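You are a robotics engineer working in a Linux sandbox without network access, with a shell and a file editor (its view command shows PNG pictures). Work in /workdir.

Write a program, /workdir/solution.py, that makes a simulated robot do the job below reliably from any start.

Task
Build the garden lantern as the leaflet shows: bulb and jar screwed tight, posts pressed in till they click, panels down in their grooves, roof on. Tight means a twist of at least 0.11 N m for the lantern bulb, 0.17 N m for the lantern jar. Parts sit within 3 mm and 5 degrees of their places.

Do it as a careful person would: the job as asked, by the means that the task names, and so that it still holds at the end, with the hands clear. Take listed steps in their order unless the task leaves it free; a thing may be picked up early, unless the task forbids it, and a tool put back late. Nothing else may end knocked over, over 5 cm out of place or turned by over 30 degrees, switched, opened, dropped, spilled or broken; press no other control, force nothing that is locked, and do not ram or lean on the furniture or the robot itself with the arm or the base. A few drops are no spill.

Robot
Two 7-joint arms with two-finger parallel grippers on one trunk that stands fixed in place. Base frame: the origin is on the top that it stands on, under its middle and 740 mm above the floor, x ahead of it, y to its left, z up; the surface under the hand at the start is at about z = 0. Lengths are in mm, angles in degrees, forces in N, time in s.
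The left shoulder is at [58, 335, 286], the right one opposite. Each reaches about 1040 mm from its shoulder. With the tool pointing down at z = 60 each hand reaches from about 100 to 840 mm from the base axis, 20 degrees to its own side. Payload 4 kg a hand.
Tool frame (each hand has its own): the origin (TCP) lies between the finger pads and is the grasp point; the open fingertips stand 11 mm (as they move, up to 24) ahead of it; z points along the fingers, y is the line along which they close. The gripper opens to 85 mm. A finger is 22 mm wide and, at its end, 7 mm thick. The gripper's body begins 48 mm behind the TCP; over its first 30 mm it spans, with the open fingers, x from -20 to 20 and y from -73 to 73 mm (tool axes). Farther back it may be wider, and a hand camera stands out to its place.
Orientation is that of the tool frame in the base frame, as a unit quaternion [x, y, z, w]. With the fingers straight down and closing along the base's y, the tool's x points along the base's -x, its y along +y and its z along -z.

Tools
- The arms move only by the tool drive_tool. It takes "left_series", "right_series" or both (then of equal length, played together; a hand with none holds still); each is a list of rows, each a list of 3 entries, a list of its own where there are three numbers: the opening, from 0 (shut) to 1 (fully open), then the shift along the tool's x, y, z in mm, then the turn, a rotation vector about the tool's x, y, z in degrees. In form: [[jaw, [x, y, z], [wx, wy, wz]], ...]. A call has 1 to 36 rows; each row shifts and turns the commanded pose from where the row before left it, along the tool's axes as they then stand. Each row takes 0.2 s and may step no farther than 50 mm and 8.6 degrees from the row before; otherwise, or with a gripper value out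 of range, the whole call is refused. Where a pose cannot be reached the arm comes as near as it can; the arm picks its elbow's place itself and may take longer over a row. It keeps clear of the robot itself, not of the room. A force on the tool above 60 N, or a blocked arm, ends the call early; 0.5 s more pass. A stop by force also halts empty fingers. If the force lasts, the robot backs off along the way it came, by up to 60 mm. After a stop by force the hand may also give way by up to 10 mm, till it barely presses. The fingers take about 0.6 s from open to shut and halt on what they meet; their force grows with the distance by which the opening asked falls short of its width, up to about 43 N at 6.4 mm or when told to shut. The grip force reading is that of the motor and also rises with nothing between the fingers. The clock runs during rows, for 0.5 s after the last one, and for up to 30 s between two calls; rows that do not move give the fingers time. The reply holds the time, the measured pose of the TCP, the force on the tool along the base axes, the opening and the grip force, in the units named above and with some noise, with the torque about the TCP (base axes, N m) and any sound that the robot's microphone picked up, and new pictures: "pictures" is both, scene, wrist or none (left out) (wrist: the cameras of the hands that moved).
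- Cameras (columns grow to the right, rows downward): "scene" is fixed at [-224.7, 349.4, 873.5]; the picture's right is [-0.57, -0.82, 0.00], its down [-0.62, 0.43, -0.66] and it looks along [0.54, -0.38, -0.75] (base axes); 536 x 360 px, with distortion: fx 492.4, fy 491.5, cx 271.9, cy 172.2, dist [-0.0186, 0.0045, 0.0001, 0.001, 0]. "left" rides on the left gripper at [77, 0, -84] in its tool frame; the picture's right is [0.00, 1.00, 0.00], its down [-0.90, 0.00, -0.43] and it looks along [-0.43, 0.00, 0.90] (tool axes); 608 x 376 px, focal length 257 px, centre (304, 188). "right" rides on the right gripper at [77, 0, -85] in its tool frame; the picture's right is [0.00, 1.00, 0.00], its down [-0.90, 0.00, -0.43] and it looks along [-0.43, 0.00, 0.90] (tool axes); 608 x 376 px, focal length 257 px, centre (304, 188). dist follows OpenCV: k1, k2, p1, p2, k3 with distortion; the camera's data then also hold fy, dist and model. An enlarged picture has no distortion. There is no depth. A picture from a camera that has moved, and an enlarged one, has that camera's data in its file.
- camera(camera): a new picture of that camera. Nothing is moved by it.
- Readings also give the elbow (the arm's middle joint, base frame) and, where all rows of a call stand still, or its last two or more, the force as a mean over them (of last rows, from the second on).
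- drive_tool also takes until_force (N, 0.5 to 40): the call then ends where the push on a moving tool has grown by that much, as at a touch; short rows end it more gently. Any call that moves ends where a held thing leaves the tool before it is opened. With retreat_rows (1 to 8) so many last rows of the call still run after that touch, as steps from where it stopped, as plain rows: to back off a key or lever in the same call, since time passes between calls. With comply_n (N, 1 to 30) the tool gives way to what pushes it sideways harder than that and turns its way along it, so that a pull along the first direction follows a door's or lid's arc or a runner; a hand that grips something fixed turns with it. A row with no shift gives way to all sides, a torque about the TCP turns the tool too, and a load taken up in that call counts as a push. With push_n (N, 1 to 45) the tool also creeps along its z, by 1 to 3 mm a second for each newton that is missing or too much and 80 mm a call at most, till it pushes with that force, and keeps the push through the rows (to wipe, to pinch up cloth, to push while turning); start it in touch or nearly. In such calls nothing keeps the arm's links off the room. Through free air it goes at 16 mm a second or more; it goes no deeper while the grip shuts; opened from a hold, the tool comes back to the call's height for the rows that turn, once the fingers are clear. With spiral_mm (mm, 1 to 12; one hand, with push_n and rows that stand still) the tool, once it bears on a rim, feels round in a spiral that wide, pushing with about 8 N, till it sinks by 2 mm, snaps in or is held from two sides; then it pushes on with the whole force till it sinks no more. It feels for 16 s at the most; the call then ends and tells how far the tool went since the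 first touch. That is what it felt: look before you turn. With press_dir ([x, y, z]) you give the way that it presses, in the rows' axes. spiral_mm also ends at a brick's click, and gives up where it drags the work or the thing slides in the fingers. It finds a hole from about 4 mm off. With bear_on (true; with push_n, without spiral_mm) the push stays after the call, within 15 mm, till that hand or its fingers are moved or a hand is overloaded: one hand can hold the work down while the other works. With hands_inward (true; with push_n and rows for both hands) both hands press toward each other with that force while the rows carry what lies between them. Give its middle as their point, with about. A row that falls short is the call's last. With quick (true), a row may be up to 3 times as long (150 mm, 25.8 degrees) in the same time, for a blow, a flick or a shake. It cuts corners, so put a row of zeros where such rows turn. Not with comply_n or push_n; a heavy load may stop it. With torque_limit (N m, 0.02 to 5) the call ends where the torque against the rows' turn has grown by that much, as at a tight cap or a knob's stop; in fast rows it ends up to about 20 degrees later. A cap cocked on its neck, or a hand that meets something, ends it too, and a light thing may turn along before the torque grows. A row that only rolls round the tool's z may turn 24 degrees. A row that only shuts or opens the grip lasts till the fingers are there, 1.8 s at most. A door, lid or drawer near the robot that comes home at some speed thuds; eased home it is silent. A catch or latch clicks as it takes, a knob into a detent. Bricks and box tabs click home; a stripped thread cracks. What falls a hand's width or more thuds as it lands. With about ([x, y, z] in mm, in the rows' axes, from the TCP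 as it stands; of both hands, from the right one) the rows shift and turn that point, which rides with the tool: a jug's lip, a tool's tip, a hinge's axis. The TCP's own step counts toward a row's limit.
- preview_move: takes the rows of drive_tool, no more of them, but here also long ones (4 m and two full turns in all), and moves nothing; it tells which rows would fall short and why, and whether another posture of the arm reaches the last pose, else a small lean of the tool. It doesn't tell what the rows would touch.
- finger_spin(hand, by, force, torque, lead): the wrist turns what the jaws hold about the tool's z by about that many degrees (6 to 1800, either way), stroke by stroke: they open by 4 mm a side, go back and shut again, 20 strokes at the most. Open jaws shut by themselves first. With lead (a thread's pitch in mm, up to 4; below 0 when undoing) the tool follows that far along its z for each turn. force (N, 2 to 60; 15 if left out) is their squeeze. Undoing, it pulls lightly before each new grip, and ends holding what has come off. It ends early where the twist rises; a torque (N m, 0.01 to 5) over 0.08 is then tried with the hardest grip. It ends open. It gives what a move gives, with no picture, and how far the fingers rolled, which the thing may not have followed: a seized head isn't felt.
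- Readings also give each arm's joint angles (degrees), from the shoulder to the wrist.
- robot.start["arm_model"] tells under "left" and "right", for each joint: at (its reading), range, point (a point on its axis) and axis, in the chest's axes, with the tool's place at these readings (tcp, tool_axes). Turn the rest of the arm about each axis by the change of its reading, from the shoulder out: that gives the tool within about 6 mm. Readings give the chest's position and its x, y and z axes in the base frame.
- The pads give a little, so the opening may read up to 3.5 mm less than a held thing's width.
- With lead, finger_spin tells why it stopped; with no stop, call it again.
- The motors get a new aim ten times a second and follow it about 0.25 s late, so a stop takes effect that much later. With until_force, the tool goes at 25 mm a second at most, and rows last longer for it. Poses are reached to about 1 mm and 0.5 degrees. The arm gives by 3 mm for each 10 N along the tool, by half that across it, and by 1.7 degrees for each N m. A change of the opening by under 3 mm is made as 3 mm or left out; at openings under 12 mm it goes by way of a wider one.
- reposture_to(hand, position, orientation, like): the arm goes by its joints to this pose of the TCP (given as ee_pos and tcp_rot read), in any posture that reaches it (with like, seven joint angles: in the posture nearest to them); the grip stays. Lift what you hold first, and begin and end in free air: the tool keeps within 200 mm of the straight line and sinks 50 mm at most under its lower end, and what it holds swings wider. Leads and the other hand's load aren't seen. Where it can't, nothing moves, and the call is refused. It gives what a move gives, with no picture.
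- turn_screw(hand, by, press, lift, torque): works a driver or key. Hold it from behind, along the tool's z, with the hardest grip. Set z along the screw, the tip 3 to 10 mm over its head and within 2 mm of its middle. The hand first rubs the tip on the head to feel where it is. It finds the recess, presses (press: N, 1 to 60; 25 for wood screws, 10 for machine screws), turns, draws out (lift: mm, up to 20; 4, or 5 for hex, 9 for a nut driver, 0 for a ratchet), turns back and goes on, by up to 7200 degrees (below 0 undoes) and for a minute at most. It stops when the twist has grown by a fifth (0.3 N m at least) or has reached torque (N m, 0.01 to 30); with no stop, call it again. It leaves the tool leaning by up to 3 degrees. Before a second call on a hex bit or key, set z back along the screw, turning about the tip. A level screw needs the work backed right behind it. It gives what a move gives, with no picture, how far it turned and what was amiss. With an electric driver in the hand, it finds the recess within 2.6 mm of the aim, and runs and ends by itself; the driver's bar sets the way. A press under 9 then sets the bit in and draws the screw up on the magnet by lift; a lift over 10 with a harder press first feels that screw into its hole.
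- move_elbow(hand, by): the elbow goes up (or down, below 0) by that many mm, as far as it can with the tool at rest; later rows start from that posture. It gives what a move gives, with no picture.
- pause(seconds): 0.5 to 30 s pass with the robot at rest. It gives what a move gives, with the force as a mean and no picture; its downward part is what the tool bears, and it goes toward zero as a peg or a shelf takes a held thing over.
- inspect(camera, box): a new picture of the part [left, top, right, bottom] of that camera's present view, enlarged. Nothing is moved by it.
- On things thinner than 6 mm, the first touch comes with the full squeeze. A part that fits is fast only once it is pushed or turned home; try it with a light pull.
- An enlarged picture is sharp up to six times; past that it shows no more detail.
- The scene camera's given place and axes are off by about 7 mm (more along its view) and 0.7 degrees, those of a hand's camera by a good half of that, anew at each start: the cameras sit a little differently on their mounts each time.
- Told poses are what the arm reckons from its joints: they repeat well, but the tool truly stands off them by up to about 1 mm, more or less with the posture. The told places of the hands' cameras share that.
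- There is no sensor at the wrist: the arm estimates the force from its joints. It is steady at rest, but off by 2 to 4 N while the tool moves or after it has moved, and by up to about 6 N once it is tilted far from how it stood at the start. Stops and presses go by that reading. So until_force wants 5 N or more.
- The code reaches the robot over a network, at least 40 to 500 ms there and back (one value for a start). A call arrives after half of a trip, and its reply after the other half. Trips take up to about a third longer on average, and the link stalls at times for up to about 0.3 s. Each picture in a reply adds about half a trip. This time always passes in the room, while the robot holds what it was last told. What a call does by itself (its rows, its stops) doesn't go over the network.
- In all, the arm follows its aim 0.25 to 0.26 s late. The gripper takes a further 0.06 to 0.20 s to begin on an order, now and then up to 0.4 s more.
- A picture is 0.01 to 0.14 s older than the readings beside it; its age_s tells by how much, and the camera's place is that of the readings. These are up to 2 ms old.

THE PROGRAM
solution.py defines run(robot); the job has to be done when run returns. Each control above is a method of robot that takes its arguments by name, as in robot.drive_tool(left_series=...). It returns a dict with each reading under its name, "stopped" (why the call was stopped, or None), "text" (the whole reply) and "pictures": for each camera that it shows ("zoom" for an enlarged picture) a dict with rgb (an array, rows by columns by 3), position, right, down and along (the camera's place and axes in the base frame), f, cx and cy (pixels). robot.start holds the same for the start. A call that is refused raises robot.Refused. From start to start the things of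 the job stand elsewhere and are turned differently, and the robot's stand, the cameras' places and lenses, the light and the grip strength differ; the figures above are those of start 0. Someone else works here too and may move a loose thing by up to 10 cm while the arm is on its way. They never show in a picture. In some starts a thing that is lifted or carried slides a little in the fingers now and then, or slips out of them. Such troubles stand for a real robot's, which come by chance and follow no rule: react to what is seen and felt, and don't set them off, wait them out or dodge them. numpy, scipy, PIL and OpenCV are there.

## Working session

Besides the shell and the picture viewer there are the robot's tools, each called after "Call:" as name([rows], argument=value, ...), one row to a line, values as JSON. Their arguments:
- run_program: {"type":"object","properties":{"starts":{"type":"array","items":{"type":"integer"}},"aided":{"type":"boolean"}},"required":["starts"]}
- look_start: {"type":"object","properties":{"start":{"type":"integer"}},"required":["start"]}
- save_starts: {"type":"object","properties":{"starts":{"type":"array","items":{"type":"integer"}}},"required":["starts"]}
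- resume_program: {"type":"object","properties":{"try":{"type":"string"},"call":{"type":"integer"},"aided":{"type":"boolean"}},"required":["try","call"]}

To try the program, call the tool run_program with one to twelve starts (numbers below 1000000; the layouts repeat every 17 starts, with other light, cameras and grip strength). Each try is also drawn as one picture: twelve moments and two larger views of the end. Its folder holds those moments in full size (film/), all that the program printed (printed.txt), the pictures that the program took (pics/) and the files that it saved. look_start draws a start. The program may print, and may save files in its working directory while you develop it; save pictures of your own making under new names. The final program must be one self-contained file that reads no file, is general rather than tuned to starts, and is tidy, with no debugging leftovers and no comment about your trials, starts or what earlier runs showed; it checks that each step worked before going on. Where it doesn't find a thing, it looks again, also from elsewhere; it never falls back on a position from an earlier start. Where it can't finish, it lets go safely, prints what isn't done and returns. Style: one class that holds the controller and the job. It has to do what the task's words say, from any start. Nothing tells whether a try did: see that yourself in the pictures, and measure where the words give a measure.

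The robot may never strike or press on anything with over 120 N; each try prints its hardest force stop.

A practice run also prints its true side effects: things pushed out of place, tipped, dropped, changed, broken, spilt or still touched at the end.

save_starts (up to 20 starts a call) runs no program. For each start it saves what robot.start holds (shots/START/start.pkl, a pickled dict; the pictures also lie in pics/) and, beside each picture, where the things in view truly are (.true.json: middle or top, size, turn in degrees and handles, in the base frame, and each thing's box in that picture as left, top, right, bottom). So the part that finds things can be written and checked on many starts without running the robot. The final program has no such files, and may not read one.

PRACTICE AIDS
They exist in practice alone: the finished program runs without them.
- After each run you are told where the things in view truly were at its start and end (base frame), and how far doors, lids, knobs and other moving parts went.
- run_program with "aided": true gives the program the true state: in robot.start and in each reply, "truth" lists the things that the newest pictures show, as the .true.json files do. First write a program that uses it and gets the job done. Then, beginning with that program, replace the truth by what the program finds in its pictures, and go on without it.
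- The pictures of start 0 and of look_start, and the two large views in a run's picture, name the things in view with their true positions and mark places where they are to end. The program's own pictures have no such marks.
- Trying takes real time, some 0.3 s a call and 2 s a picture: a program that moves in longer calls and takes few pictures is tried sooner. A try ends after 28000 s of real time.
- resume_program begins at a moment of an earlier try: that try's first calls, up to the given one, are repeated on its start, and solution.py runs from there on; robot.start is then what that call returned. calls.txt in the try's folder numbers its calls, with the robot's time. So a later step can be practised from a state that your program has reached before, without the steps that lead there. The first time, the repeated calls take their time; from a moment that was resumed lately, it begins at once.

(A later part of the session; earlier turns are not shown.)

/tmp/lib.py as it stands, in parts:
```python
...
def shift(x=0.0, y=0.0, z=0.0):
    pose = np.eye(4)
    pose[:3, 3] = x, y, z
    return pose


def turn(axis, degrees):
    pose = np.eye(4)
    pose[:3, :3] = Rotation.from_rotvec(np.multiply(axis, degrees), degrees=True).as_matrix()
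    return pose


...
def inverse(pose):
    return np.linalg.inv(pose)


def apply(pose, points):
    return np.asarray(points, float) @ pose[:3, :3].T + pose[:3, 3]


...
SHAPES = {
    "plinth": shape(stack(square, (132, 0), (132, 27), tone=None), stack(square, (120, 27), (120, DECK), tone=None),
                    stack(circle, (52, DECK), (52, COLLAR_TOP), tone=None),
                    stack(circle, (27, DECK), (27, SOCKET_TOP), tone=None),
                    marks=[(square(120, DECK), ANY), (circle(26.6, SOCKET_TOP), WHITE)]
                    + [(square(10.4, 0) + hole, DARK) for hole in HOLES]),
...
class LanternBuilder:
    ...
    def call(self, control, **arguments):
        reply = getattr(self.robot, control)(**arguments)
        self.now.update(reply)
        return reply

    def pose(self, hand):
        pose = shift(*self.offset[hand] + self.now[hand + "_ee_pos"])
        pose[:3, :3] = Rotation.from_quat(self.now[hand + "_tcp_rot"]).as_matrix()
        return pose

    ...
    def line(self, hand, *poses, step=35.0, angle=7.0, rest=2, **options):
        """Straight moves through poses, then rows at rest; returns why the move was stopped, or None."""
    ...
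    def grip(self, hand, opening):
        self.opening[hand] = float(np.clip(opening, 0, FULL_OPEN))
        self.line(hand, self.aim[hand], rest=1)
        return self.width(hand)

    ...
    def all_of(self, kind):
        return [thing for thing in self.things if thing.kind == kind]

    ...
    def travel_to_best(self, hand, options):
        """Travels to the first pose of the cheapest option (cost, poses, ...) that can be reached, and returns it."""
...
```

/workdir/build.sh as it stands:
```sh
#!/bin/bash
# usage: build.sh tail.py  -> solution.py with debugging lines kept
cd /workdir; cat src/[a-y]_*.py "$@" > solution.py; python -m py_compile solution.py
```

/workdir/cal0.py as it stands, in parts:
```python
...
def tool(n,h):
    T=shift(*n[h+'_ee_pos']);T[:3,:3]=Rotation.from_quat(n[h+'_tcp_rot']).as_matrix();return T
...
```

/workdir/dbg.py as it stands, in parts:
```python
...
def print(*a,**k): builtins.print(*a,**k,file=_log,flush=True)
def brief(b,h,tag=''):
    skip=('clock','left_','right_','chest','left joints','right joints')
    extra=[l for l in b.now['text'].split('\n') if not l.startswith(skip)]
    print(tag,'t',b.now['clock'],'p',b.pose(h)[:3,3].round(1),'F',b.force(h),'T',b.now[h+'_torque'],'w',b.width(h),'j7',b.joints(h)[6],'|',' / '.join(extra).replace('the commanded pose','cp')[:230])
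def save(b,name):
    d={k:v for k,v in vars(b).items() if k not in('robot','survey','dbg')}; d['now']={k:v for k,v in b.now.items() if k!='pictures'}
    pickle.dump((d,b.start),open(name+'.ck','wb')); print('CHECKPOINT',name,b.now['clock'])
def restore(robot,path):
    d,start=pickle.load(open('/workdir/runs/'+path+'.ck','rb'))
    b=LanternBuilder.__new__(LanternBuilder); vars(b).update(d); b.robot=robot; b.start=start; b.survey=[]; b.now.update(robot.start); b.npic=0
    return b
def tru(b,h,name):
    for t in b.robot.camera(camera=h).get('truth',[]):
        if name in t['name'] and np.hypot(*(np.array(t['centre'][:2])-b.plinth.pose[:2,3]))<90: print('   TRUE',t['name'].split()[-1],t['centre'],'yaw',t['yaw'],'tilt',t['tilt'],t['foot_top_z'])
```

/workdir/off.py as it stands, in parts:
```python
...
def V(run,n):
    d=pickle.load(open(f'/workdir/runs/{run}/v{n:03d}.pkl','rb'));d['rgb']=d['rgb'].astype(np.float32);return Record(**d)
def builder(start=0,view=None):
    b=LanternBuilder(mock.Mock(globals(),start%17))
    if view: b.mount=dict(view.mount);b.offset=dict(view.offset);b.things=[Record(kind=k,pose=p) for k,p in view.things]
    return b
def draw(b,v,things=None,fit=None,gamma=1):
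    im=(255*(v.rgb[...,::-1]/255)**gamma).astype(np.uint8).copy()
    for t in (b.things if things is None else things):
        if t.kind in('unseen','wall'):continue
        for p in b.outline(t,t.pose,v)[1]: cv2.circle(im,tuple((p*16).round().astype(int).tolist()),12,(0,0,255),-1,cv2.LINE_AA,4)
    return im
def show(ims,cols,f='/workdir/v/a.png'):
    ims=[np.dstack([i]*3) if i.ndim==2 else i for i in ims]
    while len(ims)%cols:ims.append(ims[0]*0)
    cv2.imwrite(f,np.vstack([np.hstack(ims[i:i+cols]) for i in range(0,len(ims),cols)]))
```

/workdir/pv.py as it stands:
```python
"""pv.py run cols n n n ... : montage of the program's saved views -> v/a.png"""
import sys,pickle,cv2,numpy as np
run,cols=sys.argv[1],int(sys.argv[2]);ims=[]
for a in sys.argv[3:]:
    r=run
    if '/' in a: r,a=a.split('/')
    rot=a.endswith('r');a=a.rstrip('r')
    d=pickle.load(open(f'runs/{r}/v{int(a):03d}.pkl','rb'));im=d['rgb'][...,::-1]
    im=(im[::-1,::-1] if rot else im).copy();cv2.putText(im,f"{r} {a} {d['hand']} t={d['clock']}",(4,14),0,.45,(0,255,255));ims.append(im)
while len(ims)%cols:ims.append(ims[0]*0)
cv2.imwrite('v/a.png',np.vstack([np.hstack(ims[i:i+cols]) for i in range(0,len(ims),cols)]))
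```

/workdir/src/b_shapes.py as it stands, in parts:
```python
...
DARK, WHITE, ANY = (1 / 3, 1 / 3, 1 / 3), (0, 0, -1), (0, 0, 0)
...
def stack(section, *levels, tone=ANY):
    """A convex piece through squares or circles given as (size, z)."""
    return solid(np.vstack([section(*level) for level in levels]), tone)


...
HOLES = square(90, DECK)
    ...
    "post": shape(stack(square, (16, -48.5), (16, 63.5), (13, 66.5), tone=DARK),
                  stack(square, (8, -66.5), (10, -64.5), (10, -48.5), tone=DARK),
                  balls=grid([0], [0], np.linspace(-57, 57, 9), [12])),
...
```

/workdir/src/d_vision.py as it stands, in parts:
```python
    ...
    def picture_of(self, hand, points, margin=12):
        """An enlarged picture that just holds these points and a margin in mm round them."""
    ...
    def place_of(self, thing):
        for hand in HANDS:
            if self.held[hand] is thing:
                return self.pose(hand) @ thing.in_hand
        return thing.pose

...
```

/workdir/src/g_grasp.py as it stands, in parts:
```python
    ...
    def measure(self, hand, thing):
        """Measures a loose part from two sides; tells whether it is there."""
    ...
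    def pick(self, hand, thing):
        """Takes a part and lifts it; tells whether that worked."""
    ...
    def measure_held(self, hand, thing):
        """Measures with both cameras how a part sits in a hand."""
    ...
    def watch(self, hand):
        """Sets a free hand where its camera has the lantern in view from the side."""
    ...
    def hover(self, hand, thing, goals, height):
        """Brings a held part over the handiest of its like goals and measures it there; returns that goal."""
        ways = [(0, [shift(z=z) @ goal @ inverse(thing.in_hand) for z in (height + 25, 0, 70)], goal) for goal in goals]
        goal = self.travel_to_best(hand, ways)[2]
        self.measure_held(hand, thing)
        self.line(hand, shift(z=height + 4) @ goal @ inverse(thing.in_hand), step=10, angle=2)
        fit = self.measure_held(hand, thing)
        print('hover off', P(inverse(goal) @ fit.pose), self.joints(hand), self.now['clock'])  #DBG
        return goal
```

Call:
resume_program(try="012_start0", call=152, aided=true)

```text
start 0: the program ran to its end; ended at 410 s after 39 calls; force stops 0; side effects: gl post0 is still touched; picture: runs/013_start0/film.png
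truly, at the start (base frame, mm): lantern plinth middle [330.0, -36.0, 40.0], turned 95.0 degrees; pierced panel middle [241.0, 244.0, 65.0], turned -95.0 degrees; pierced panel middle [301.0, 239.0, 65.0], turned -95.0 degrees; pierced panel middle [361.0, 234.0, 65.0], turned -95.0 degrees; pierced panel middle [420.0, 229.0, 65.0], turned -95.0 degrees; lantern roof middle [423.0, -386.0, 44.0], turned -106.0 degrees; lantern bulb middle [191.0, 93.0, 25.0], turned -166.0 degrees; lantern jar middle [336.0, 131.0, 35.0], turned 51.0 degrees; grooved post middle [218.0, -244.0, 77.0], turned -88.0 degrees; grooved post middle [220.0, -298.0, 77.0], turned -88.0 degrees; grooved post middle [222.0, -352.0, 77.0], turned -88.0 degrees; grooved post middle [224.0, -406.0, 77.0], turned -88.0 degrees; lantern leaflet middle [601.0, -68.0, 133.0], turned -91.0 degrees; panel board middle [327.0, 192.0, 16.0], turned -95.0 degrees; post board middle [316.0, -322.0, 14.0], turned -88.0 degrees
truly, at the end (base frame, mm): lantern plinth middle [330.0, -36.0, 40.0], turned 94.0 degrees; pierced panel middle [241.0, 244.0, 65.0], turned -95.0 degrees; pierced panel middle [301.0, 239.0, 65.0], turned -95.0 degrees; pierced panel middle [361.0, 234.0, 65.0], turned -95.0 degrees; pierced panel middle [420.0, 229.0, 65.0], turned -95.0 degrees; lantern roof middle [423.0, -386.0, 44.0], turned -106.0 degrees; lantern jar middle [330.0, -36.0, 97.0], turned 23.0 degrees; grooved post middle [372.0, 15.0, 113.0], turned -174.0 degrees; grooved post middle [220.0, -298.0, 77.0], turned -88.0 degrees; grooved post middle [222.0, -352.0, 77.0], turned -88.0 degrees; grooved post middle [224.0, -406.0, 77.0], turned -88.0 degrees; lantern leaflet middle [601.0, -68.0, 133.0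], turned -91.0 degrees; panel board middle [327.0, 192.0, 16.0], turned -95.0 degrees; post board middle [316.0, -322.0, 14.0], turned -88.0 degrees
```

```bash
cd /workdir && cat runs/013_start0/log.txt | cut -c1-300; grep -n pause runs/013_start0/calls.txt | tail -1; python pv.py 013_start0 2 8r 9 10r 11r
```

```text
measure post [ 217.6 -243.3   76. ] z[-0.2 -0.1 57.3] x1.7 0.79
pick right post [ 216.8 -243.9   76. ] z[-0.3 -0.2 57.3] x1.5 0.93 moved [0.9 0.2] [133.1 -44.4  77.  130.5  32.3  73.1 -74.6]
gripped 16.1 43.0 [2.1 0.  0.2]
lifted 16.1 None [ 0.7  0.9 -1.2]
held post change [0.3 0.1 0.7] [ 0.1  0.  -0.3] 0.79 v 4
held post change [0.5 0.  0.3] [ 0.1  0.3 -0.2] 0.8 v 6
hover off [ 0.2 -0.1 64.5] z[ 0.4 -0.1 57.3] x-0.2 [  16.7   23.5  -31.7  100.3    1.6   50.1 -131. ] 391.7
   TRUE post [371.0, 12.0, 159.0] yaw -175.0 tilt 0 [92.0, 225.0]
CHECKPOINT posthover 393.1
low t 395.6 p [370.6  10.8 182.4] F [0.5 0.1 1.1] T [-0.05, 0.19, 0.17] w 16.1 j7 -131.4 | 
held post change [ 0.5  0.1 -2.2] [ 0.2 -1.9 -0.4] 0.74 v 8
[ 0.7 -0.1 26. ] z[-1.9  0.  57.3] x-0.7
   TRUE post [371.0, 12.0, 122.0] yaw -175.0 tilt 0 [56.0, 189.0]
down t 399.7 p [370.8   8.9 172.5] F [0.4 0.6 1.4] T [-0.03, 0.03, 0.13] w 16.1 j7 -129.0 | stopped in row 8 (right hand): the force on the tool changed by as much as was asked; cp now lies on the row's line, as far along as the tool got
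   TRUE post [371.0, 12.0, 112.0] yaw -174.0 tilt 2 [46.0, 179.0]
push 10 t 402.1 p [371.1   9.2 172.5] F [-0.9 -1.1  9.5] T [-0.15, 0.2, 0.13] w 16.1 j7 -129.0 | 
   TRUE post [371.0, 12.0, 112.0] yaw -174.0 tilt 1 [46.0, 179.0]
push 20 t 404.6 p [371.2   9.7 172.4] F [-1.4 -2.9 18.3] T [-0.19, 0.3, 0.15] w 16.1 j7 -129.1 | 
   TRUE post [371.0, 13.0, 112.0] yaw -174.0 tilt 1 [46.0, 179.0]
push 30 t 407.1 p [372.2  10.6 172.4] F [-3.3 -3.4 30.5] T [-0.44, 0.54, 0.1] w 16.1 j7 -128.8 | 
   TRUE post [372.0, 13.0, 113.0] yaw -174.0 tilt 1 [46.0, 179.0]
push 40 t 409.5 p [372.3  12.9 171.6] F [-4.3 -2.3 39.4] T [-0.18, 0.44, 0.14] w 16.1 j7 -128.0 | 
   TRUE post [372.0, 15.0, 113.0] yaw -174.0 tilt 1 [46.0, 179.0]
174:174 393.1 s pause
```

View /workdir/v/a.png

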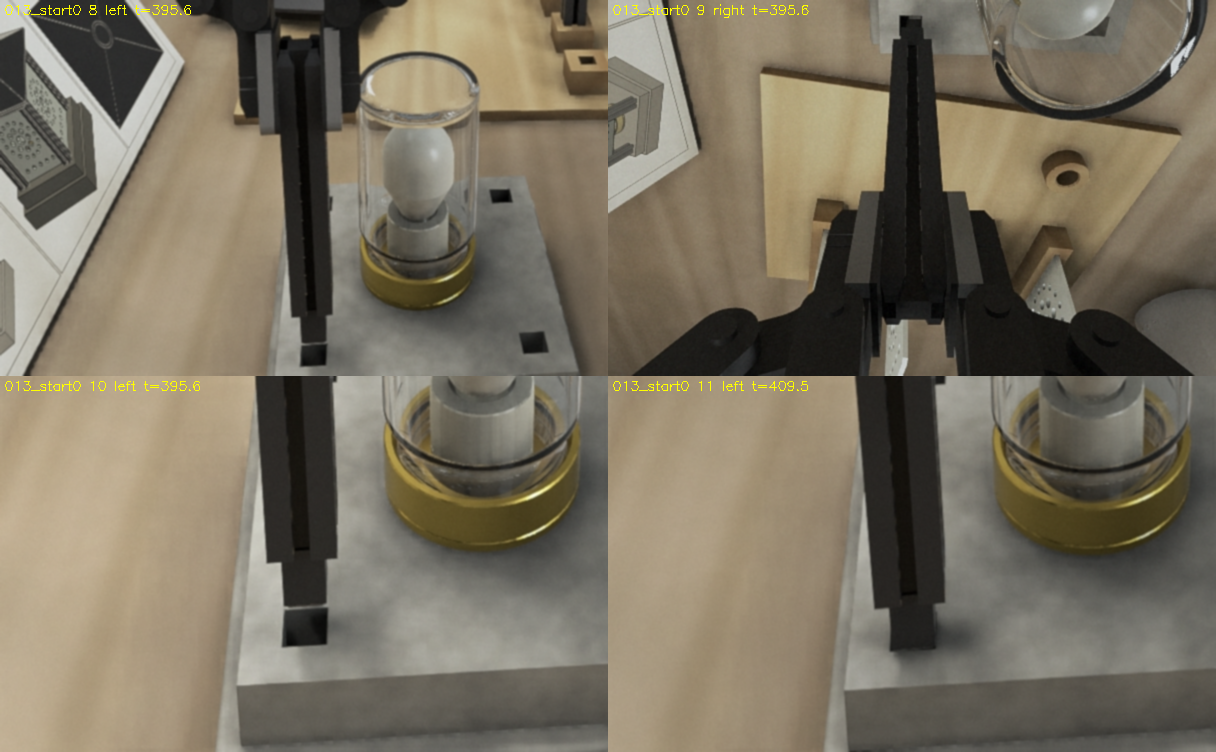

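```bash
cd /workdir && python - <<'E'
s=open('src/b_shapes.py').read()
s=s.replace("stack(square, (8, -66.5), (10, -64.5), (10, -48.5), tone=DARK)","stack(square, (10, -66.5), (10, -48.5), tone=DARK)")
open('src/b_shapes.py','w').write(s)
s=open('src/g_grasp.py').read()
s=s.replace('''        ways = [(0, [shift(z=z) @ goal @ inverse(thing.in_hand) for z in (height + 25, 0, 70)], goal) for goal in goals]
        goal = self.travel_to_best(hand, ways)[2]''','''        tools = [goal @ inverse(thing.in_hand) for goal in goals]
        ways = [(200 * tool[0, 1] ** 2, [shift(z=z) @ tool for z in (height + 25, 0, 70)], goal) for goal, tool in zip(goals, tools)]
        goal = self.travel_to_best(hand, ways)[2]''')
open('src/g_grasp.py','w').write(s)
E
cat > e6.py <<'E'
def run(robot):
    b=restore(robot,'013_start0/posthover'); h='right'; post=b.held[h]; posts=b.all_of('post')
    def dz(): return (inverse(b.goal)@b.place_of(post))[2,3].round(1)
    for i,off in enumerate(((0,0),(1.5,0),(0,2),(2,-2))):
        if i: post=posts[3-i]; b.measure(h,post); b.pick(h,post)
        goals=[b.plinth.pose@shift(*HOLES[i]+48.5*Z)@turn(Z,a) for a in range(0,360,90)]
        b.goal=shift(*off)@b.hover(h,post,goals,50); tru(b,'left','post')
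        b.line(h,shift(z=22)@b.goal@inverse(post.in_hand),step=8)
        b.line(h,shift(z=-6)@b.goal@inverse(post.in_hand),step=1.5,until_force=6); brief(b,h,'down %s'%dz())
        d=(-b.aim[h][2,:3]).tolist()
        if dz()>15: b.line(h,b.aim[h],rest=8,push_n=10,spiral_mm=4,press_dir=d); brief(b,h,'spiral %s'%dz())
        for n in (15,30,45):
            b.line(h,b.aim[h],rest=8,push_n=n,press_dir=d); brief(b,h,'push %d %s'%(n,dz()))
        b.grip(h,30); b.held[h]=None; post.pose=shift(*-np.array(off))@b.goal; b.line(h,shift(z=60)@b.aim[h],step=15)
    tru(b,'left',''); b.call('pause',seconds=.5); save(b,'posts')
E
./build.sh dbg.py e6.py
```

```text
(no output)
```

Call:
resume_program(try="013_start0", call=174, aided=true)

```text
start 0: the program ran to its end; ended at 554 s after 97 calls; force stops 0; side effects: none; picture: runs/014_start0/film.png
truly, at the start (base frame, mm): lantern plinth middle [330.0, -36.0, 40.0], turned 95.0 degrees; pierced panel middle [241.0, 244.0, 65.0], turned -95.0 degrees; pierced panel middle [301.0, 239.0, 65.0], turned -95.0 degrees; pierced panel middle [361.0, 234.0, 65.0], turned -95.0 degrees; pierced panel middle [420.0, 229.0, 65.0], turned -95.0 degrees; lantern roof middle [423.0, -386.0, 44.0], turned -106.0 degrees; lantern bulb middle [191.0, 93.0, 25.0], turned -166.0 degrees; lantern jar middle [336.0, 131.0, 35.0], turned 51.0 degrees; grooved post middle [218.0, -244.0, 77.0], turned -88.0 degrees; grooved post middle [220.0, -298.0, 77.0], turned -88.0 degrees; grooved post middle [222.0, -352.0, 77.0], turned -88.0 degrees; grooved post middle [224.0, -406.0, 77.0], turned -88.0 degrees; lantern leaflet middle [601.0, -68.0, 133.0], turned -91.0 degrees; panel board middle [327.0, 192.0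, 16.0], turned -95.0 degrees; post board middle [316.0, -322.0, 14.0], turned -88.0 degrees
truly, at the end (base frame, mm): lantern plinth middle [330.0, -36.0, 40.0], turned 95.0 degrees; pierced panel middle [241.0, 244.0, 65.0], turned -95.0 degrees; pierced panel middle [301.0, 239.0, 65.0], turned -95.0 degrees; pierced panel middle [361.0, 234.0, 65.0], turned -95.0 degrees; pierced panel middle [420.0, 229.0, 65.0], turned -95.0 degrees; lantern roof middle [423.0, -386.0, 44.0], turned -106.0 degrees; lantern jar middle [330.0, -36.0, 97.0], turned 23.0 degrees; grooved post middle [371.0, 12.0, 95.0], turned -86.0 degrees; grooved post middle [281.0, 5.0, 95.0], turned -84.0 degrees; grooved post middle [289.0, -84.0, 95.0], turned -84.0 degrees; grooved post middle [378.0, -77.0, 95.0], turned -86.0 degrees; lantern leaflet middle [601.0, -68.0, 133.0], turned -91.0 degrees; post board middle [316.0, -322.0, 14.0], turned -88.0 degrees; panel board middle [327.0, 192.0, 16.0], turned -95.0 degrees
```

```bash
cd /workdir && cat runs/014_start0/log.txt | grep -v "^measure\|^lifted\|^gripped" | cut -c1-330; grep -n pause runs/014_start0/calls.txt | tail -1
```

```text
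held post change [ 0.4 -0.2  0.8] [0.  0.1 1.6] 0.83 v 1
held post change [-0.  -0.2  0.1] [ 0.   0.1 -0.1] 0.81 v 3
hover off [-0.1 -0.  54.2] z[-0.1  0.1 57.3] x0.0 [ 15.4  43.  -50.3  79.4  20.9  79.4 -60.7] 398.7
   TRUE post [370.0, 13.0, 148.0] yaw -86.0 tilt 0 [81.0, 214.0]
down 2.7 t 405.2 p [371.7  13.1 156. ] F [ 2.  -0.5  1.3] T [0.14, 0.11, -0.01] w 16.1 j7 -61.1 | stopped in row 18 (right hand): the force on the tool changed by as much as was asked; cp now lies on the row's line, as far along as the tool got
push 15 2.5 t 407.6 p [371.7  13.4 155.8] F [ 1.2 -1.8 14.7] T [0.01, 0.25, 0.0] w 16.1 j7 -61.1 | 
push 30 1.4 t 409.9 p [372.3  13.  154.7] F [ 0.4 -5.7 29.7] T [-0.13, 0.34, 0.06] w 16.1 j7 -60.9 | heard: snap
push 45 1.4 t 412.3 p [372.2  13.  154.7] F [-1.5 -9.  43.9] T [-0.17, 0.41, 0.04] w 16.1 j7 -60.8 | 
pick right post [ 218.9 -298.1   75.8] z[-0.3 -0.1 57.3] x1.6 0.93 moved [0.9 0.2] [ -0.2   4.1  -8.2 130.3  -1.4  59.9  -5.5]
held post change [ 1.  -0.2  2.7] [-0.1  0.5 -0.9] 0.89 v 8
held post change [-0.  -0.2 -0.1] [-0.1 -0.1  0. ] 0.89 v 10
hover off [-0.6  0.2 53.8] z[ 0.1 -0.2 57.3] x0.0 [ 14.5  37.3 -56.3  93.6  18.8  71.8 -67.9] 442.5
   TRUE post [371.0, 13.0, 95.0] yaw -86.0 tilt 0 [28.0, 161.0]
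   TRUE post [280.0, 5.0, 146.0] yaw -84.0 tilt 0 [80.0, 213.0]
down 3.0 t 448.2 p [282.4   5.4 155.8] F [0.1 1.  1.6] T [0.2, 0.37, -0.05] w 16.1 j7 -68.6 | stopped in row 15 (right hand): the force on the tool changed by as much as was asked; cp now lies on the row's line, as far along as the tool got
push 15 2.8 t 450.6 p [282.8   5.9 155.6] F [-1.  -0.9 15.4] T [0.07, 0.59, -0.07] w 16.1 j7 -68.4 | 
push 30 1.8 t 452.9 p [281.7   6.  154.6] F [-3.2 -5.2 31.4] T [-0.03, 0.44, -0.07] w 16.1 j7 -68.6 | heard: snap
push 45 1.8 t 455.3 p [281.7   6.1 154.6] F [-4.3 -8.3 45.5] T [-0.1, 0.47, -0.06] w 16.1 j7 -68.5 | 
pick right post [ 220.7 -352.    73.5] z[-0.2 -0.1 57.3] x1.5 0.9 moved [0.9 0.6] [ -4.    4.    0.8 130.9   1.6  59.4   4.5]
held post change [ 1.5 -0.2  4.7] [-0.1  0.5 -1.1] 0.87 v 15
held post change [ 0.  -0.2  0.1] [-0.1 -0.1 -0.1] 0.86 v 17
hover off [-0.5 -0.5 52.9] z[ 0.1  0.1 57.3] x-0.6 [ 26.1  20.1 -18.  105.9  -2.8  65.9 -37.1] 484.4
   TRUE post [371.0, 13.0, 95.0] yaw -86.0 tilt 0 [28.0, 161.0]
   TRUE post [281.0, 5.0, 95.0] yaw -84.0 tilt 0 [28.0, 161.0]
   TRUE post [288.0, -85.0, 146.0] yaw -84.0 tilt 0 [79.0, 212.0]
down 3.0 t 490.1 p [287.1 -83.3 153. ] F [ 0.9 -0.8  1.4] T [-0.21, 0.11, 0.0] w 16.1 j7 -37.6 | stopped in row 14 (right hand): the force on the tool changed by as much as was asked; cp now lies on the row's line, as far along as the tool got
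push 15 2.7 t 492.5 p [287.1 -82.8 152.7] F [-0.1 -2.7 13.1] T [-0.36, 0.22, -0.04] w 16.1 j7 -38.0 | 
push 30 1.7 t 494.9 p [287.4 -83.9 151.7] F [-3.1 -8.  31. ] T [-0.15, 0.32, -0.06] w 16.1 j7 -37.3 | heard: snap
push 45 1.7 t 497.2 p [287.4 -83.8 151.7] F [ -5.2 -10.1  45.8] T [-0.24, 0.33, 0.03] w 16.1 j7 -37.3 | 
pick right post [ 223. -406.   74.] z[-0.  -0.1 57.3] x1.8 0.9 moved [0.3 0.5] [ 95.3 -34.1  85.1 130.4  32.4  72.5 -29. ]
held post change [ 0.5 -0.2  2.9] [-0.   0.2  0.9] 0.82 v 22
held post change [ 0.2 -0.3  0.8] [-0.   0.1  0.2] 0.81 v 24
hover off [-0.2  0.1 55.2] z[ 0.1  0.  57.3] x0.3 [ 11.7  32.3 -33.7  89.9   8.8  73.9 -42. ] 531.8
   TRUE post [371.0, 13.0, 95.0] yaw -86.0 tilt 0 [28.0, 161.0]
   TRUE post [281.0, 5.0, 95.0] yaw -84.0 tilt 0 [28.0, 161.0]
   TRUE post [288.0, -84.0, 95.0] yaw -84.0 tilt 0 [28.0, 161.0]
   TRUE post [377.0, -77.0, 148.0] yaw -86.0 tilt 0 [82.0, 215.0]
down 19.2 t 535.7 p [382.1 -78.4 170.5] F [0.9 1.2 2. ] T [-0.19, 0.19, 0.0] w 16.1 j7 -42.0 | stopped in row 5 (right hand): the force on the tool changed by as much as was asked; cp now lies on the row's line, as far along as the tool got
spiral 2.4 t 541.1 p [381.7 -75.7 153.7] F [0.8 0.9 1.7] T [-0.08, 0.14, -0.07] w 16.1 j7 -42.5 | the right tool went since the first touch: [-0.2, 2.5, -16.7] / stopped in row 9 (right hand): it sank and bears again, or is held from two sides; cp is now the measured one
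push 15 2.2 t 543.5 p [381.9 -75.4 153.5] F [-0.4  0.3 14.1] T [-0.15, 0.27, -0.09] w 16.1 j7 -42.4 | 
push 30 1.2 t 545.9 p [381.6 -76.2 152.5] F [-5.6 -6.8 30.1] T [0.03, 0.43, -0.12] w 16.1 j7 -42.2 | heard: snap
push 45 1.2 t 548.2 p [381.7 -76.1 152.5] F [-7.9 -9.1 45.3] T [-0.06, 0.58, -0.07] w 16.1 j7 -42.1 | 
   TRUE plinth [330.0, -36.0, 40.0] yaw 95.0 tilt 0 [0.0, 79.0]
   TRUE jar [330.0, -36.0, 97.0] yaw 23.0 tilt 0 [49.0, 144.0]
   TRUE post [371.0, 12.0, 95.0] yaw -86.0 tilt 0 [28.0, 161.0]
   TRUE post [281.0, 5.0, 95.0] yaw -84.0 tilt 0 [28.0, 161.0]
   TRUE post [289.0, -84.0, 95.0] yaw -84.0 tilt 0 [28.0, 161.0]
   TRUE post [378.0, -77.0, 95.0] yaw -86.0 tilt 0 [28.0, 161.0]
CHECKPOINT posts 553.8
271:271 553.8 s pause
```

```bash
cd /workdir && cat > e6.py <<'E'
def run(robot):
    b=restore(robot,'014_start0/posts'); h='left'; panels=b.all_of('panel')
    b.watch('right')
    def dz(): return (inverse(b.goal)@b.place_of(part))[2,3].round(1)
    for i,off in enumerate(((0,0),(0,0),(0,2),(2.5,0))):
        part=panels[i]; b.measure(h,part); b.pick(h,part)
        goals=[b.plinth.pose@turn(Z,90*i)@shift(0,45,102)@turn(Z,a) for a in (0,180)]
        true=b.hover(h,part,goals,130); b.goal=true@shift(*off); tru(b,'right','panel')
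        b.line(h,shift(z=119)@b.goal@inverse(part.in_hand),step=8)
        b.line(h,shift(z=-6)@b.goal@inverse(part.in_hand),step=4,until_force=6); brief(b,h,'down %s'%dz())
        d=(-b.aim[h][2,:3]).tolist()
        if dz()>100: b.line(h,b.aim[h],rest=8,push_n=10,spiral_mm=4,press_dir=d); brief(b,h,'spiral %s'%dz())
        for n in (10,20):
            b.line(h,b.aim[h],rest=12,push_n=n,press_dir=d); brief(b,h,'push %d %s'%(n,dz()))
        b.grip(h,12); brief(b,h,'open'); b.held[h]=None; part.pose=true; b.line(h,shift(z=60)@b.aim[h],step=15)
    print('empty',b.grip(h,0),b.now['left_finger_force'])
    tru(b,'right',''); b.call('pause',seconds=.5); save(b,'panels')
    b.watch('left'); h='right'; part=b.all_of('roof')[0]; b.measure(h,part); b.pick(h,part)
    goals=[b.plinth.pose@shift(z=190)@turn(Z,a) for a in range(0,360,90)]
    b.goal=b.hover(h,part,goals,30); tru(b,'left','roof'); b.call('pause',seconds=.5); save(b,'roofhover')
E
./build.sh dbg.py e6.py
```

```text
(no output)
```

Call:
resume_program(try="014_start0", call=271, aided=true)

```text
start 0: the program ran to its end; ended at 813 s after 145 calls; force stops 0; side effects: gl roof is still touched; picture: runs/015_start0/film.png
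truly, at the start (base frame, mm): lantern plinth middle [330.0, -36.0, 40.0], turned 95.0 degrees; pierced panel middle [241.0, 244.0, 65.0], turned -95.0 degrees; pierced panel middle [301.0, 239.0, 65.0], turned -95.0 degrees; pierced panel middle [361.0, 234.0, 65.0], turned -95.0 degrees; pierced panel middle [420.0, 229.0, 65.0], turned -95.0 degrees; lantern roof middle [423.0, -386.0, 44.0], turned -106.0 degrees; lantern bulb middle [191.0, 93.0, 25.0], turned -166.0 degrees; lantern jar middle [336.0, 131.0, 35.0], turned 51.0 degrees; grooved post middle [218.0, -244.0, 77.0], turned -88.0 degrees; grooved post middle [220.0, -298.0, 77.0], turned -88.0 degrees; grooved post middle [222.0, -352.0, 77.0], turned -88.0 degrees; grooved post middle [224.0, -406.0, 77.0], turned -88.0 degrees; lantern leaflet middle [601.0, -68.0, 133.0], turned -91.0 degrees; panel board middle [327.0, 192.0, 16.0], turned -95.0 degrees; post board middle [316.0, -322.0, 14.0], turned -88.0 degrees
truly, at the end (base frame, mm): lantern plinth middle [330.0, -36.0, 40.0], turned 95.0 degrees; pierced panel middle [326.0, 9.0, 102.0], turned -176.0 degrees; pierced panel middle [285.0, -40.0, 102.0], turned -85.0 degrees; pierced panel middle [334.0, -81.0, 102.0], turned -176.0 degrees; pierced panel middle [375.0, -33.0, 102.0], turned 95.0 degrees; lantern roof middle [330.0, -36.0, 221.0], turned -85.0 degrees; lantern jar middle [330.0, -36.0, 97.0], turned 23.0 degrees; grooved post middle [371.0, 12.0, 95.0], turned -86.0 degrees; grooved post middle [281.0, 5.0, 95.0], turned -84.0 degrees; grooved post middle [289.0, -84.0, 95.0], turned -84.0 degrees; grooved post middle [378.0, -77.0, 95.0], turned -86.0 degrees; lantern leaflet middle [601.0, -68.0, 133.0], turned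 -91.0 degrees; panel board middle [327.0, 192.0, 16.0], turned -95.0 degrees; post board middle [316.0, -322.0, 14.0], turned -88.0 degrees
```

```bash
cd /workdir && cat runs/015_start0/log.txt | sed 's/: the force on the tool changed.*//' | cut -c1-300; grep -n pause runs/015_start0/calls.txt | tail -2
```

```text
measure panel [240.8 244.2  65.4] z[-0.2  0.  57.3] x85.4 0.94
pick left panel [240.9 244.7  65.4] z[ 0.1 -0.  57.3] x85.4 0.97 moved [0.5 0.3] [ 31.2   6.2 -15.4 133.3  15.8  51.3  36.6]
gripped 2.8 37.4 [1.3 1.5 0.6]
lifted 2.8 None [ 1.6  1.8 -1.5]
held panel change [ 0.9 -0.   0. ] [-0.1 -0.1  0.7] 0.87 v 4
held panel change [-0.3 -0.1  0.3] [-0.1  0.1 -0.2] 0.88 v 6
hover off [ -0.3  -0.3 134.5] z[ 0.  -0.2 57.3] x-0.1 [ 11.9  23.8 -68.7  96.7  37.7  75.8  86.9] 587.9
   TRUE panel [324.0, 8.0, 236.0] yaw -175.0 tilt 0 [180.0, 292.0]
down 0.5 t 596.6 p [322.1   9.3 162.5] F [1.1 1.3 2.2] T [-0.36, 0.0, -0.13] w 2.8 j7 71.0 | stopped in row 32 (left hand)
push 10 0.3 t 599.7 p [322.2   8.4 162.3] F [ 2.7  3.4 11.1] T [-0.27, 0.14, -0.2] w 2.8 j7 71.0 | 
push 20 0.4 t 602.9 p [322.3   8.3 162.3] F [ 1.8  5.5 19.7] T [-0.24, 0.22, -0.15] w 2.8 j7 70.9 | 
open t 604.7 p [322.3   8.5 162.2] F [0.2 1.5 1.9] T [-0.43, 0.09, -0.21] w 11.9 j7 71.0 | 
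measure panel [300.1 239.2  66.4] z[ 0.2  0.1 57.3] x85.4 0.93
pick left panel [300.3 238.1  66.3] z[ 0.1  0.2 57.3] x85.3 0.93 moved [1.1 0.2] [ -9.2   7.3 -32.4 129.9   5.6  44.1  67.4]
gripped 2.8 37.7 [2.  0.3 0.5]
lifted 2.8 None [-0.8  0.2 -2.2]
held panel change [ 4.1 -0.5 -1.4] [-0.1 -0.4 -0.6] 0.83 v 11
held panel change [ 0.2 -0.4 -0.6] [-0.1  0.5  0. ] 0.84 v 13
hover off [  0.1   0.  133.1] z[ 0.6  0.  57.3] x-0.2 [ 20.2  30.1 -62.7  85.   26.8  81.    1.2] 636.0
   TRUE panel [326.0, 9.0, 102.0] yaw -176.0 tilt 0 [46.0, 158.0]
   TRUE panel [284.0, -43.0, 236.0] yaw -85.0 tilt 0 [180.0, 292.0]
down 114.4 t 639.0 p [284.8 -44.6 278.8] F [-0.3  1.2 -0.2] T [-0.07, -0.09, -0.08] w 2.8 j7 0.1 | stopped in row 4 (left hand)
spiral 33.7 t 655.5 p [286.  -41.  198.1] F [-1.2  2.4  0.1] T [-0.28, -0.08, -0.11] w 2.8 j7 -1.8 | the left tool went since the first touch: [1.2, 3.5, -80.5]
push 10 -0.9 t 658.7 p [285.4 -40.8 163.5] F [-2.5  3.5 11.3] T [-0.23, -0.09, -0.07] w 2.8 j7 -3.9 | 
push 20 -1.0 t 661.9 p [285.5 -41.3 163.4] F [-2.6  3.8 16.6] T [-0.36, -0.01, -0.03] w 2.8 j7 -4.0 | 
open t 663.9 p [285.5 -41.2 163.3] F [-0.2  0.3  0.8] T [0.03, 0.05, -0.1] w 11.9 j7 -4.0 | 
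measure panel [360.2 233.8  64.6] z[-0.2  0.1 57.3] x85.5 0.88
pick left panel [360.4 233.7  64.6] z[-0.1 -0.1 57.3] x85.5 0.87 moved [0.3 0.2] [  17.7   12.     0.3  122.5   -0.4   44.9 -102.2]
gripped 2.8 37.7 [-0.9 -0.9  0.3]
lifted 2.8 None [-0.6  1.9 -1. ]
held panel change [1.3 0.  1.4] [ 0.  -0.1  0.3] 0.85 v 18
held panel change [-0.2  0.1 -0.3] [0.  0.2 0.1] 0.87 v 20
hover off [ -0.1  -0.2 133.5] z[-0.  -0.2 57.3] x0.0 [ 27.5  35.4 -54.1  73.6  28.2  84.6 -83.4] 695.9
   TRUE panel [326.0, 9.0, 102.0] yaw -176.0 tilt 0 [46.0, 158.0]
   TRUE panel [285.0, -40.0, 102.0] yaw -85.0 tilt 0 [46.0, 158.0]
   TRUE panel [332.0, -81.0, 235.0] yaw -175.0 tilt 0 [179.0, 291.0]
down 115.3 t 698.8 p [331.4 -78.7 276.8] F [0.4 0.6 2.1] T [0.01, 0.17, -0.16] w 2.8 j7 -84.3 | stopped in row 3 (left hand)
spiral 35.3 t 710.4 p [331.4 -79.7 196.8] F [-0.7  0.2 -2.1] T [-0.03, -0.07, -0.2] w 2.8 j7 -87.6 | the left tool went since the first touch: [-0.2, -0.8, -80.1]
push 10 0.6 t 713.5 p [332.2 -81.1 162.1] F [-1.2  3.2  9.8] T [0.05, 0.4, -0.26] w 2.8 j7 -88.9 | 
push 20 0.3 t 716.7 p [332.6 -81.1 161.8] F [-1.   4.8 18.9] T [0.07, 0.35, -0.27] w 2.8 j7 -89.0 | 
open t 718.3 p [332.3 -80.8 161.7] F [-0.6  0.8 -0.6] T [-0.11, -0.03, -0.22] w 11.9 j7 -88.9 | 
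measure panel [420.3 229.1  67.6] z[-0.1 -0.1 57.3] x85.4 0.9
pick left panel [420.5 231.   67.6] z[-0.2 -0.2 57.3] x85.6 0.87 moved [1.9 0.2] [   3.6   19.6  -15.7  111.7    7.3   49.3 -108.6]
gripped 2.8 37.4 [-1.6  1.8  1.2]
lifted 2.8 None [-0.2  1.5 -1.7]
held panel change [ 0.8  0.3 -0.8] [ 0.1  0.7 -0.4] 0.9 v 25
held panel change [-0.9  0.2 -0.4] [ 0.  -0.2  0. ] 0.91 v 27
hover off [ -1.2  -0.2 133.3] z[-0.3  0.2 57.3] x0.2 [ 10.9  43.4 -77.6  77.1  41.9  90.3   1.8] 750.1
   TRUE panel [326.0, 9.0, 102.0] yaw -176.0 tilt 0 [46.0, 158.0]
   TRUE panel [285.0, -40.0, 102.0] yaw -85.0 tilt 0 [46.0, 158.0]
   TRUE panel [334.0, -81.0, 102.0] yaw -176.0 tilt 0 [46.0, 158.0]
   TRUE panel [373.0, -30.0, 234.0] yaw 95.0 tilt 1 [178.0, 291.0]
down 113.8 t 753.1 p [373.7 -34.4 277.1] F [-0.9  1.4  1.4] T [-0.12, -0.15, -0.08] w 2.8 j7 0.9 | stopped in row 4 (left hand)
spiral 33.3 t 761.6 p [374.4 -33.7 196.6] F [-0.9  2.1  0.6] T [-0.26, -0.25, -0.09] w 2.8 j7 -2.2 | the left tool went since the first touch: [0.7, 0.4, -80.2]
push 10 1.1 t 764.8 p [374.3 -34.7 164.4] F [-1.1  1.5  8. ] T [0.03, 0.04, -0.09] w 2.8 j7 -3.9 | 
push 20 0.9 t 768.0 p [374.3 -34.5 164.2] F [-2.   7.9 22.3] T [-0.29, -0.07, -0.16] w 2.8 j7 -4.0 | 
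open t 769.7 p [374.1 -34.5 164.1] F [-1.8  2.3 -1.4] T [-0.34, -0.17, -0.16] w 11.9 j7 -3.9 | 
empty 0.0 34.3
   TRUE plinth [330.0, -36.0, 40.0] yaw 95.0 tilt 0 [0.0, 79.0]
   TRUE panel [326.0, 9.0, 102.0] yaw -176.0 tilt 0 [46.0, 158.0]
   TRUE panel [285.0, -40.0, 102.0] yaw -85.0 tilt 0 [46.0, 158.0]
   TRUE panel [334.0, -81.0, 102.0] yaw -176.0 tilt 0 [46.0, 158.0]
   TRUE panel [375.0, -33.0, 102.0] yaw 95.0 tilt 0 [46.0, 158.0]
   TRUE jar [330.0, -36.0, 97.0] yaw 23.0 tilt 0 [49.0, 144.0]
   TRUE post [371.0, 12.0, 95.0] yaw -86.0 tilt 0 [28.0, 161.0]
   TRUE post [281.0, 5.0, 95.0] yaw -84.0 tilt 0 [28.0, 161.0]
   TRUE post [289.0, -84.0, 95.0] yaw -84.0 tilt 0 [28.0, 161.0]
   TRUE post [378.0, -77.0, 95.0] yaw -86.0 tilt 0 [28.0, 161.0]
CHECKPOINT panels 773.8
measure roof [ 423.5 -385.6   47. ] z[ 5.2 -4.4 56.9] x73.3 0.84
pick right roof [ 423.1 -385.8   46.9] z[ 5.  -4.3 56.9] x73.3 0.85 moved [0.4 0.2] [-22.4  27.7 -13.8 109.1   3.7  49.6 -39.7]
gripped 27.3 43.1 [0.8 0.  1.5]
lifted 27.3 None [-0.1  0.5 -1.2]
held roof change [-0.3 -0.1 -0. ] [-0.1  0.1  0. ] 0.64 v 32
held roof change [-0.2  0.1 -0. ] [0.1 0.  0. ] 0.68 v 34
hover off [ 0.  -0.2 33.8] z[ 0.2  0.2 57.3] x0.1 [ 18.2  19.2 -39.2  96.4  12.9  69.  -86.2] 811.2
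   TRUE roof [330.0, -36.0, 221.0] yaw -85.0 tilt 0 [185.0, 257.0]
CHECKPOINT roofhover 812.6
391:391 773.8 s pause
416:416 812.6 s pause
```

```bash
cd /workdir && cat > t3.py <<'E'
from off import *
ims=[]
for n in (6,13,34):
    vs=[V('015_start0',n+i) for i in (0,1)];b=builder(0,vs[0]);t=max(b.things,key=lambda t:t.pose[2,3])
    ims+=[draw(b,v,[t]) for v in vs]
show(ims,2)
E
python t3.py
```

```text
(no output)
```

View /workdir/v/a.png

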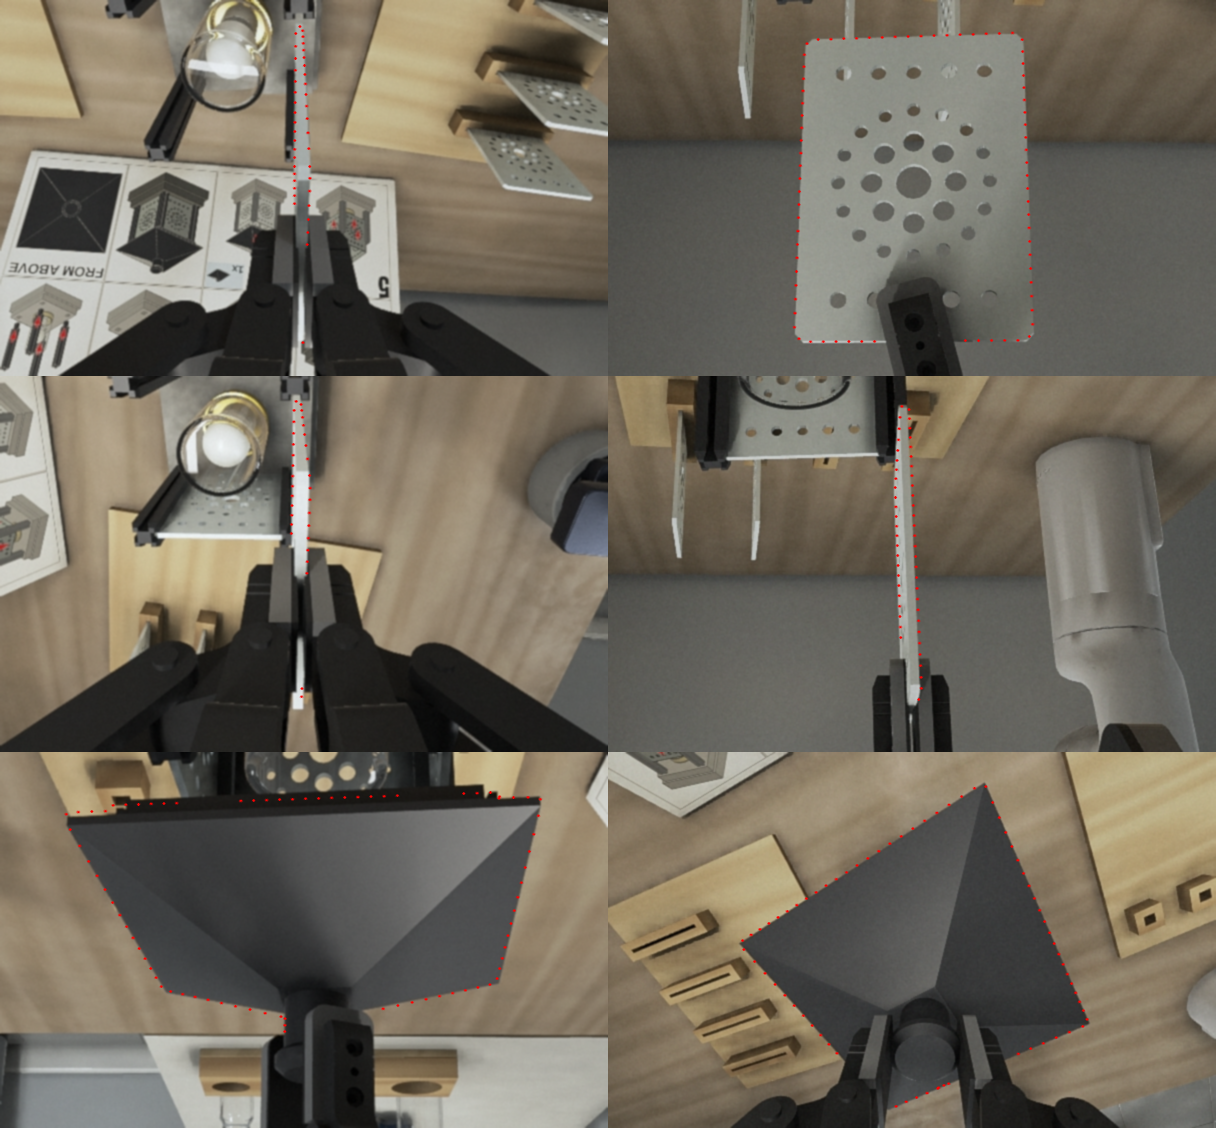

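```bash
cd /workdir && cat > e6.py <<'E'
def run(robot):
    b=restore(robot,'015_start0/roofhover'); h='right'; part=b.held[h]
    def dz(): return (inverse(b.goal)@b.place_of(part))[2,3].round(1)
    pts=lambda:apply(b.place_of(part),SHAPES['roof'].points)
    for tilt in (28,55):
        b.line(h,shift(0,-30,70)@shift(*b.goal[:3,3])@turn(X,tilt)@shift(*-b.goal[:3,3])@b.goal@inverse(part.in_hand),step=10,angle=3); b.picture_of('left',pts(),5)
    b.line(h,shift(z=30)@b.goal@inverse(part.in_hand),step=10,angle=3); b.measure_held(h,part)
    for off in ((0,0),(2,0),(0,3.5),(4,4)):
        g=shift(*off)@b.goal@inverse(part.in_hand)
        b.line(h,shift(z=16)@g,step=5)
        b.line(h,shift(z=-12)@g,step=1.5,until_force=6); brief(b,h,'down %s'%dz()); tru(b,'left','roof')
        d=(-b.aim[h][2,:3]).tolist()
        b.line(h,b.aim[h],rest=8,push_n=10,spiral_mm=5,press_dir=d); brief(b,h,'spiral %s'%dz()); tru(b,'left','roof')
    b.line(h,b.aim[h],rest=8,push_n=30,press_dir=d); brief(b,h,'push %s'%dz()); tru(b,'left','roof')
    b.grip(h,45); b.line(h,shift(z=60)@b.aim[h],step=15); tru(b,'left','roof')
E
./build.sh dbg.py e6.py
```

```text
(no output)
```

Call:
resume_program(try="015_start0", call=416, aided=true)

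```text
start 0: the program ran to its end; ended at 895 s after 32 calls; force stops 0; side effects: none; picture: runs/016_start0/film.png
truly, at the start (base frame, mm): lantern plinth middle [330.0, -36.0, 40.0], turned 95.0 degrees; pierced panel middle [241.0, 244.0, 65.0], turned -95.0 degrees; pierced panel middle [301.0, 239.0, 65.0], turned -95.0 degrees; pierced panel middle [361.0, 234.0, 65.0], turned -95.0 degrees; pierced panel middle [420.0, 229.0, 65.0], turned -95.0 degrees; lantern roof middle [423.0, -386.0, 44.0], turned -106.0 degrees; lantern bulb middle [191.0, 93.0, 25.0], turned -166.0 degrees; lantern jar middle [336.0, 131.0, 35.0], turned 51.0 degrees; grooved post middle [218.0, -244.0, 77.0], turned -88.0 degrees; grooved post middle [220.0, -298.0, 77.0], turned -88.0 degrees; grooved post middle [222.0, -352.0, 77.0], turned -88.0 degrees; grooved post middle [224.0, -406.0, 77.0], turned -88.0 degrees; lantern leaflet middle [601.0, -68.0, 133.0], turned -91.0 degrees; panel board middle [327.0, 192.0, 16.0], turned -95.0 degrees; post board middle [316.0, -322.0, 14.0], turned -88.0 degrees
truly, at the end (base frame, mm): lantern plinth middle [330.0, -38.0, 40.0], turned 97.0 degrees; pierced panel middle [325.0, 7.0, 102.0], turned -173.0 degrees; pierced panel middle [286.0, -44.0, 102.0], turned -83.0 degrees; lantern roof middle [331.0, -37.0, 186.0], turned -83.0 degrees; lantern jar middle [330.0, -38.0, 97.0], turned 25.0 degrees; grooved post middle [369.0, 13.0, 95.0], turned -83.0 degrees; grooved post middle [280.0, 1.0, 95.0], turned -81.0 degrees; grooved post middle [291.0, -88.0, 95.0], turned -82.0 degrees; lantern leaflet middle [601.0, -68.0, 133.0], turned -91.0 degrees; panel board middle [327.0, 192.0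, 16.0], turned -95.0 degrees; post board middle [316.0, -322.0, 14.0], turned -88.0 degrees
```

```bash
cd /workdir && cat runs/016_start0/log.txt | sed 's/: the force on the tool changed.*//' | cut -c1-260; cat > t3.py <<'E'
from off import *
ims=[]
for n in (1,2):
    v=V('016_start0',n);b=builder(0,v);t=max(b.things,key=lambda t:t.pose[2,3])
    ims+=[draw(b,v,[t],gamma=.5)]
show(ims,2)
E
python t3.py
```

```text
held roof change [-0.3  0.1 -0.1] [0.2 0.1 0.1] 0.71 v 3
down -1.5 t 828.7 p [328.8 -35.1 229. ] F [0.2 1.1 2.3] T [-0.14, 0.22, 0.03] w 27.3 j7 -87.3 | stopped in row 14 (right hand)
   TRUE roof [330.0, -36.0, 186.0] yaw -85.0 tilt 0 [150.0, 222.0]
spiral -1.5 t 846.0 p [329.2 -35.8 229. ] F [0.4 1.5 5.8] T [-0.25, 0.06, -0.01] w 27.3 j7 -88.2 | the right tool went since the first touch: [0.2, -0.7, -0.1]
   TRUE roof [330.0, -36.0, 186.0] yaw -86.0 tilt 0 [150.0, 221.0]
down 2.6 t 850.4 p [330.4 -36.  233.1] F [ 2.2  1.  -1.8] T [0.0, 0.3, -0.25] w 27.3 j7 -86.4 | stopped in row 10 (right hand)
   TRUE roof [331.0, -37.0, 190.0] yaw -85.0 tilt 0 [154.0, 226.0]
spiral -1.6 t 867.6 p [330.1 -37.5 228.9] F [-3.1  2.5  8. ] T [-0.25, 0.31, 0.01] w 27.3 j7 -83.0 | the right tool went since the first touch: [-0.5, -1.4, -3.7]
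   TRUE roof [331.0, -38.0, 186.0] yaw -84.0 tilt 0 [150.0, 221.0]
down 8.8 t 871.2 p [332.5 -33.4 239.3] F [0.4 1.2 0.9] T [-0.26, 0.15, -0.02] w 27.3 j7 -85.9 | stopped in row 6 (right hand)
   TRUE roof [333.0, -34.0, 196.0] yaw -86.0 tilt 1 [160.0, 232.0]
spiral -2.0 t 878.6 p [329.7 -36.5 228.5] F [1.7 0.2 1.2] T [0.01, 0.22, 0.04] w 27.3 j7 -84.1 | the right tool went since the first touch: [-3.0, -3.4, -10.5] / stopped in row 9 (right hand): it sank and bears again, or is held from two sides; cp is now the m
   TRUE roof [331.0, -37.0, 186.0] yaw -83.0 tilt 0 [150.0, 221.0]
down 9.2 t 882.6 p [333.  -30.9 239.7] F [-0.3  0.3  1.6] T [-0.05, 0.06, 0.06] w 27.3 j7 -85.1 | stopped in row 8 (right hand)
   TRUE roof [334.0, -32.0, 197.0] yaw -84.0 tilt 1 [160.0, 233.0]
spiral -0.7 t 888.5 p [329.5 -35.  229.8] F [0.9 0.2 1.5] T [-0.01, 0.29, -0.03] w 27.3 j7 -85.1 | the right tool went since the first touch: [-3.5, -4.3, -10.0] / stopped in row 9 (right hand): it sank and bears again, or is held from two sides; cp is now the
   TRUE roof [331.0, -36.0, 187.0] yaw -83.0 tilt 1 [150.0, 224.0]
push -2.1 t 891.0 p [330.1 -36.1 228.4] F [-3.9 -8.3 29. ] T [0.01, 0.28, -0.03] w 27.3 j7 -85.2 | 
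   TRUE roof [331.0, -37.0, 186.0] yaw -83.0 tilt 0 [150.0, 221.0]
   TRUE roof [331.0, -37.0, 186.0] yaw -83.0 tilt 0 [150.0, 221.0]
```

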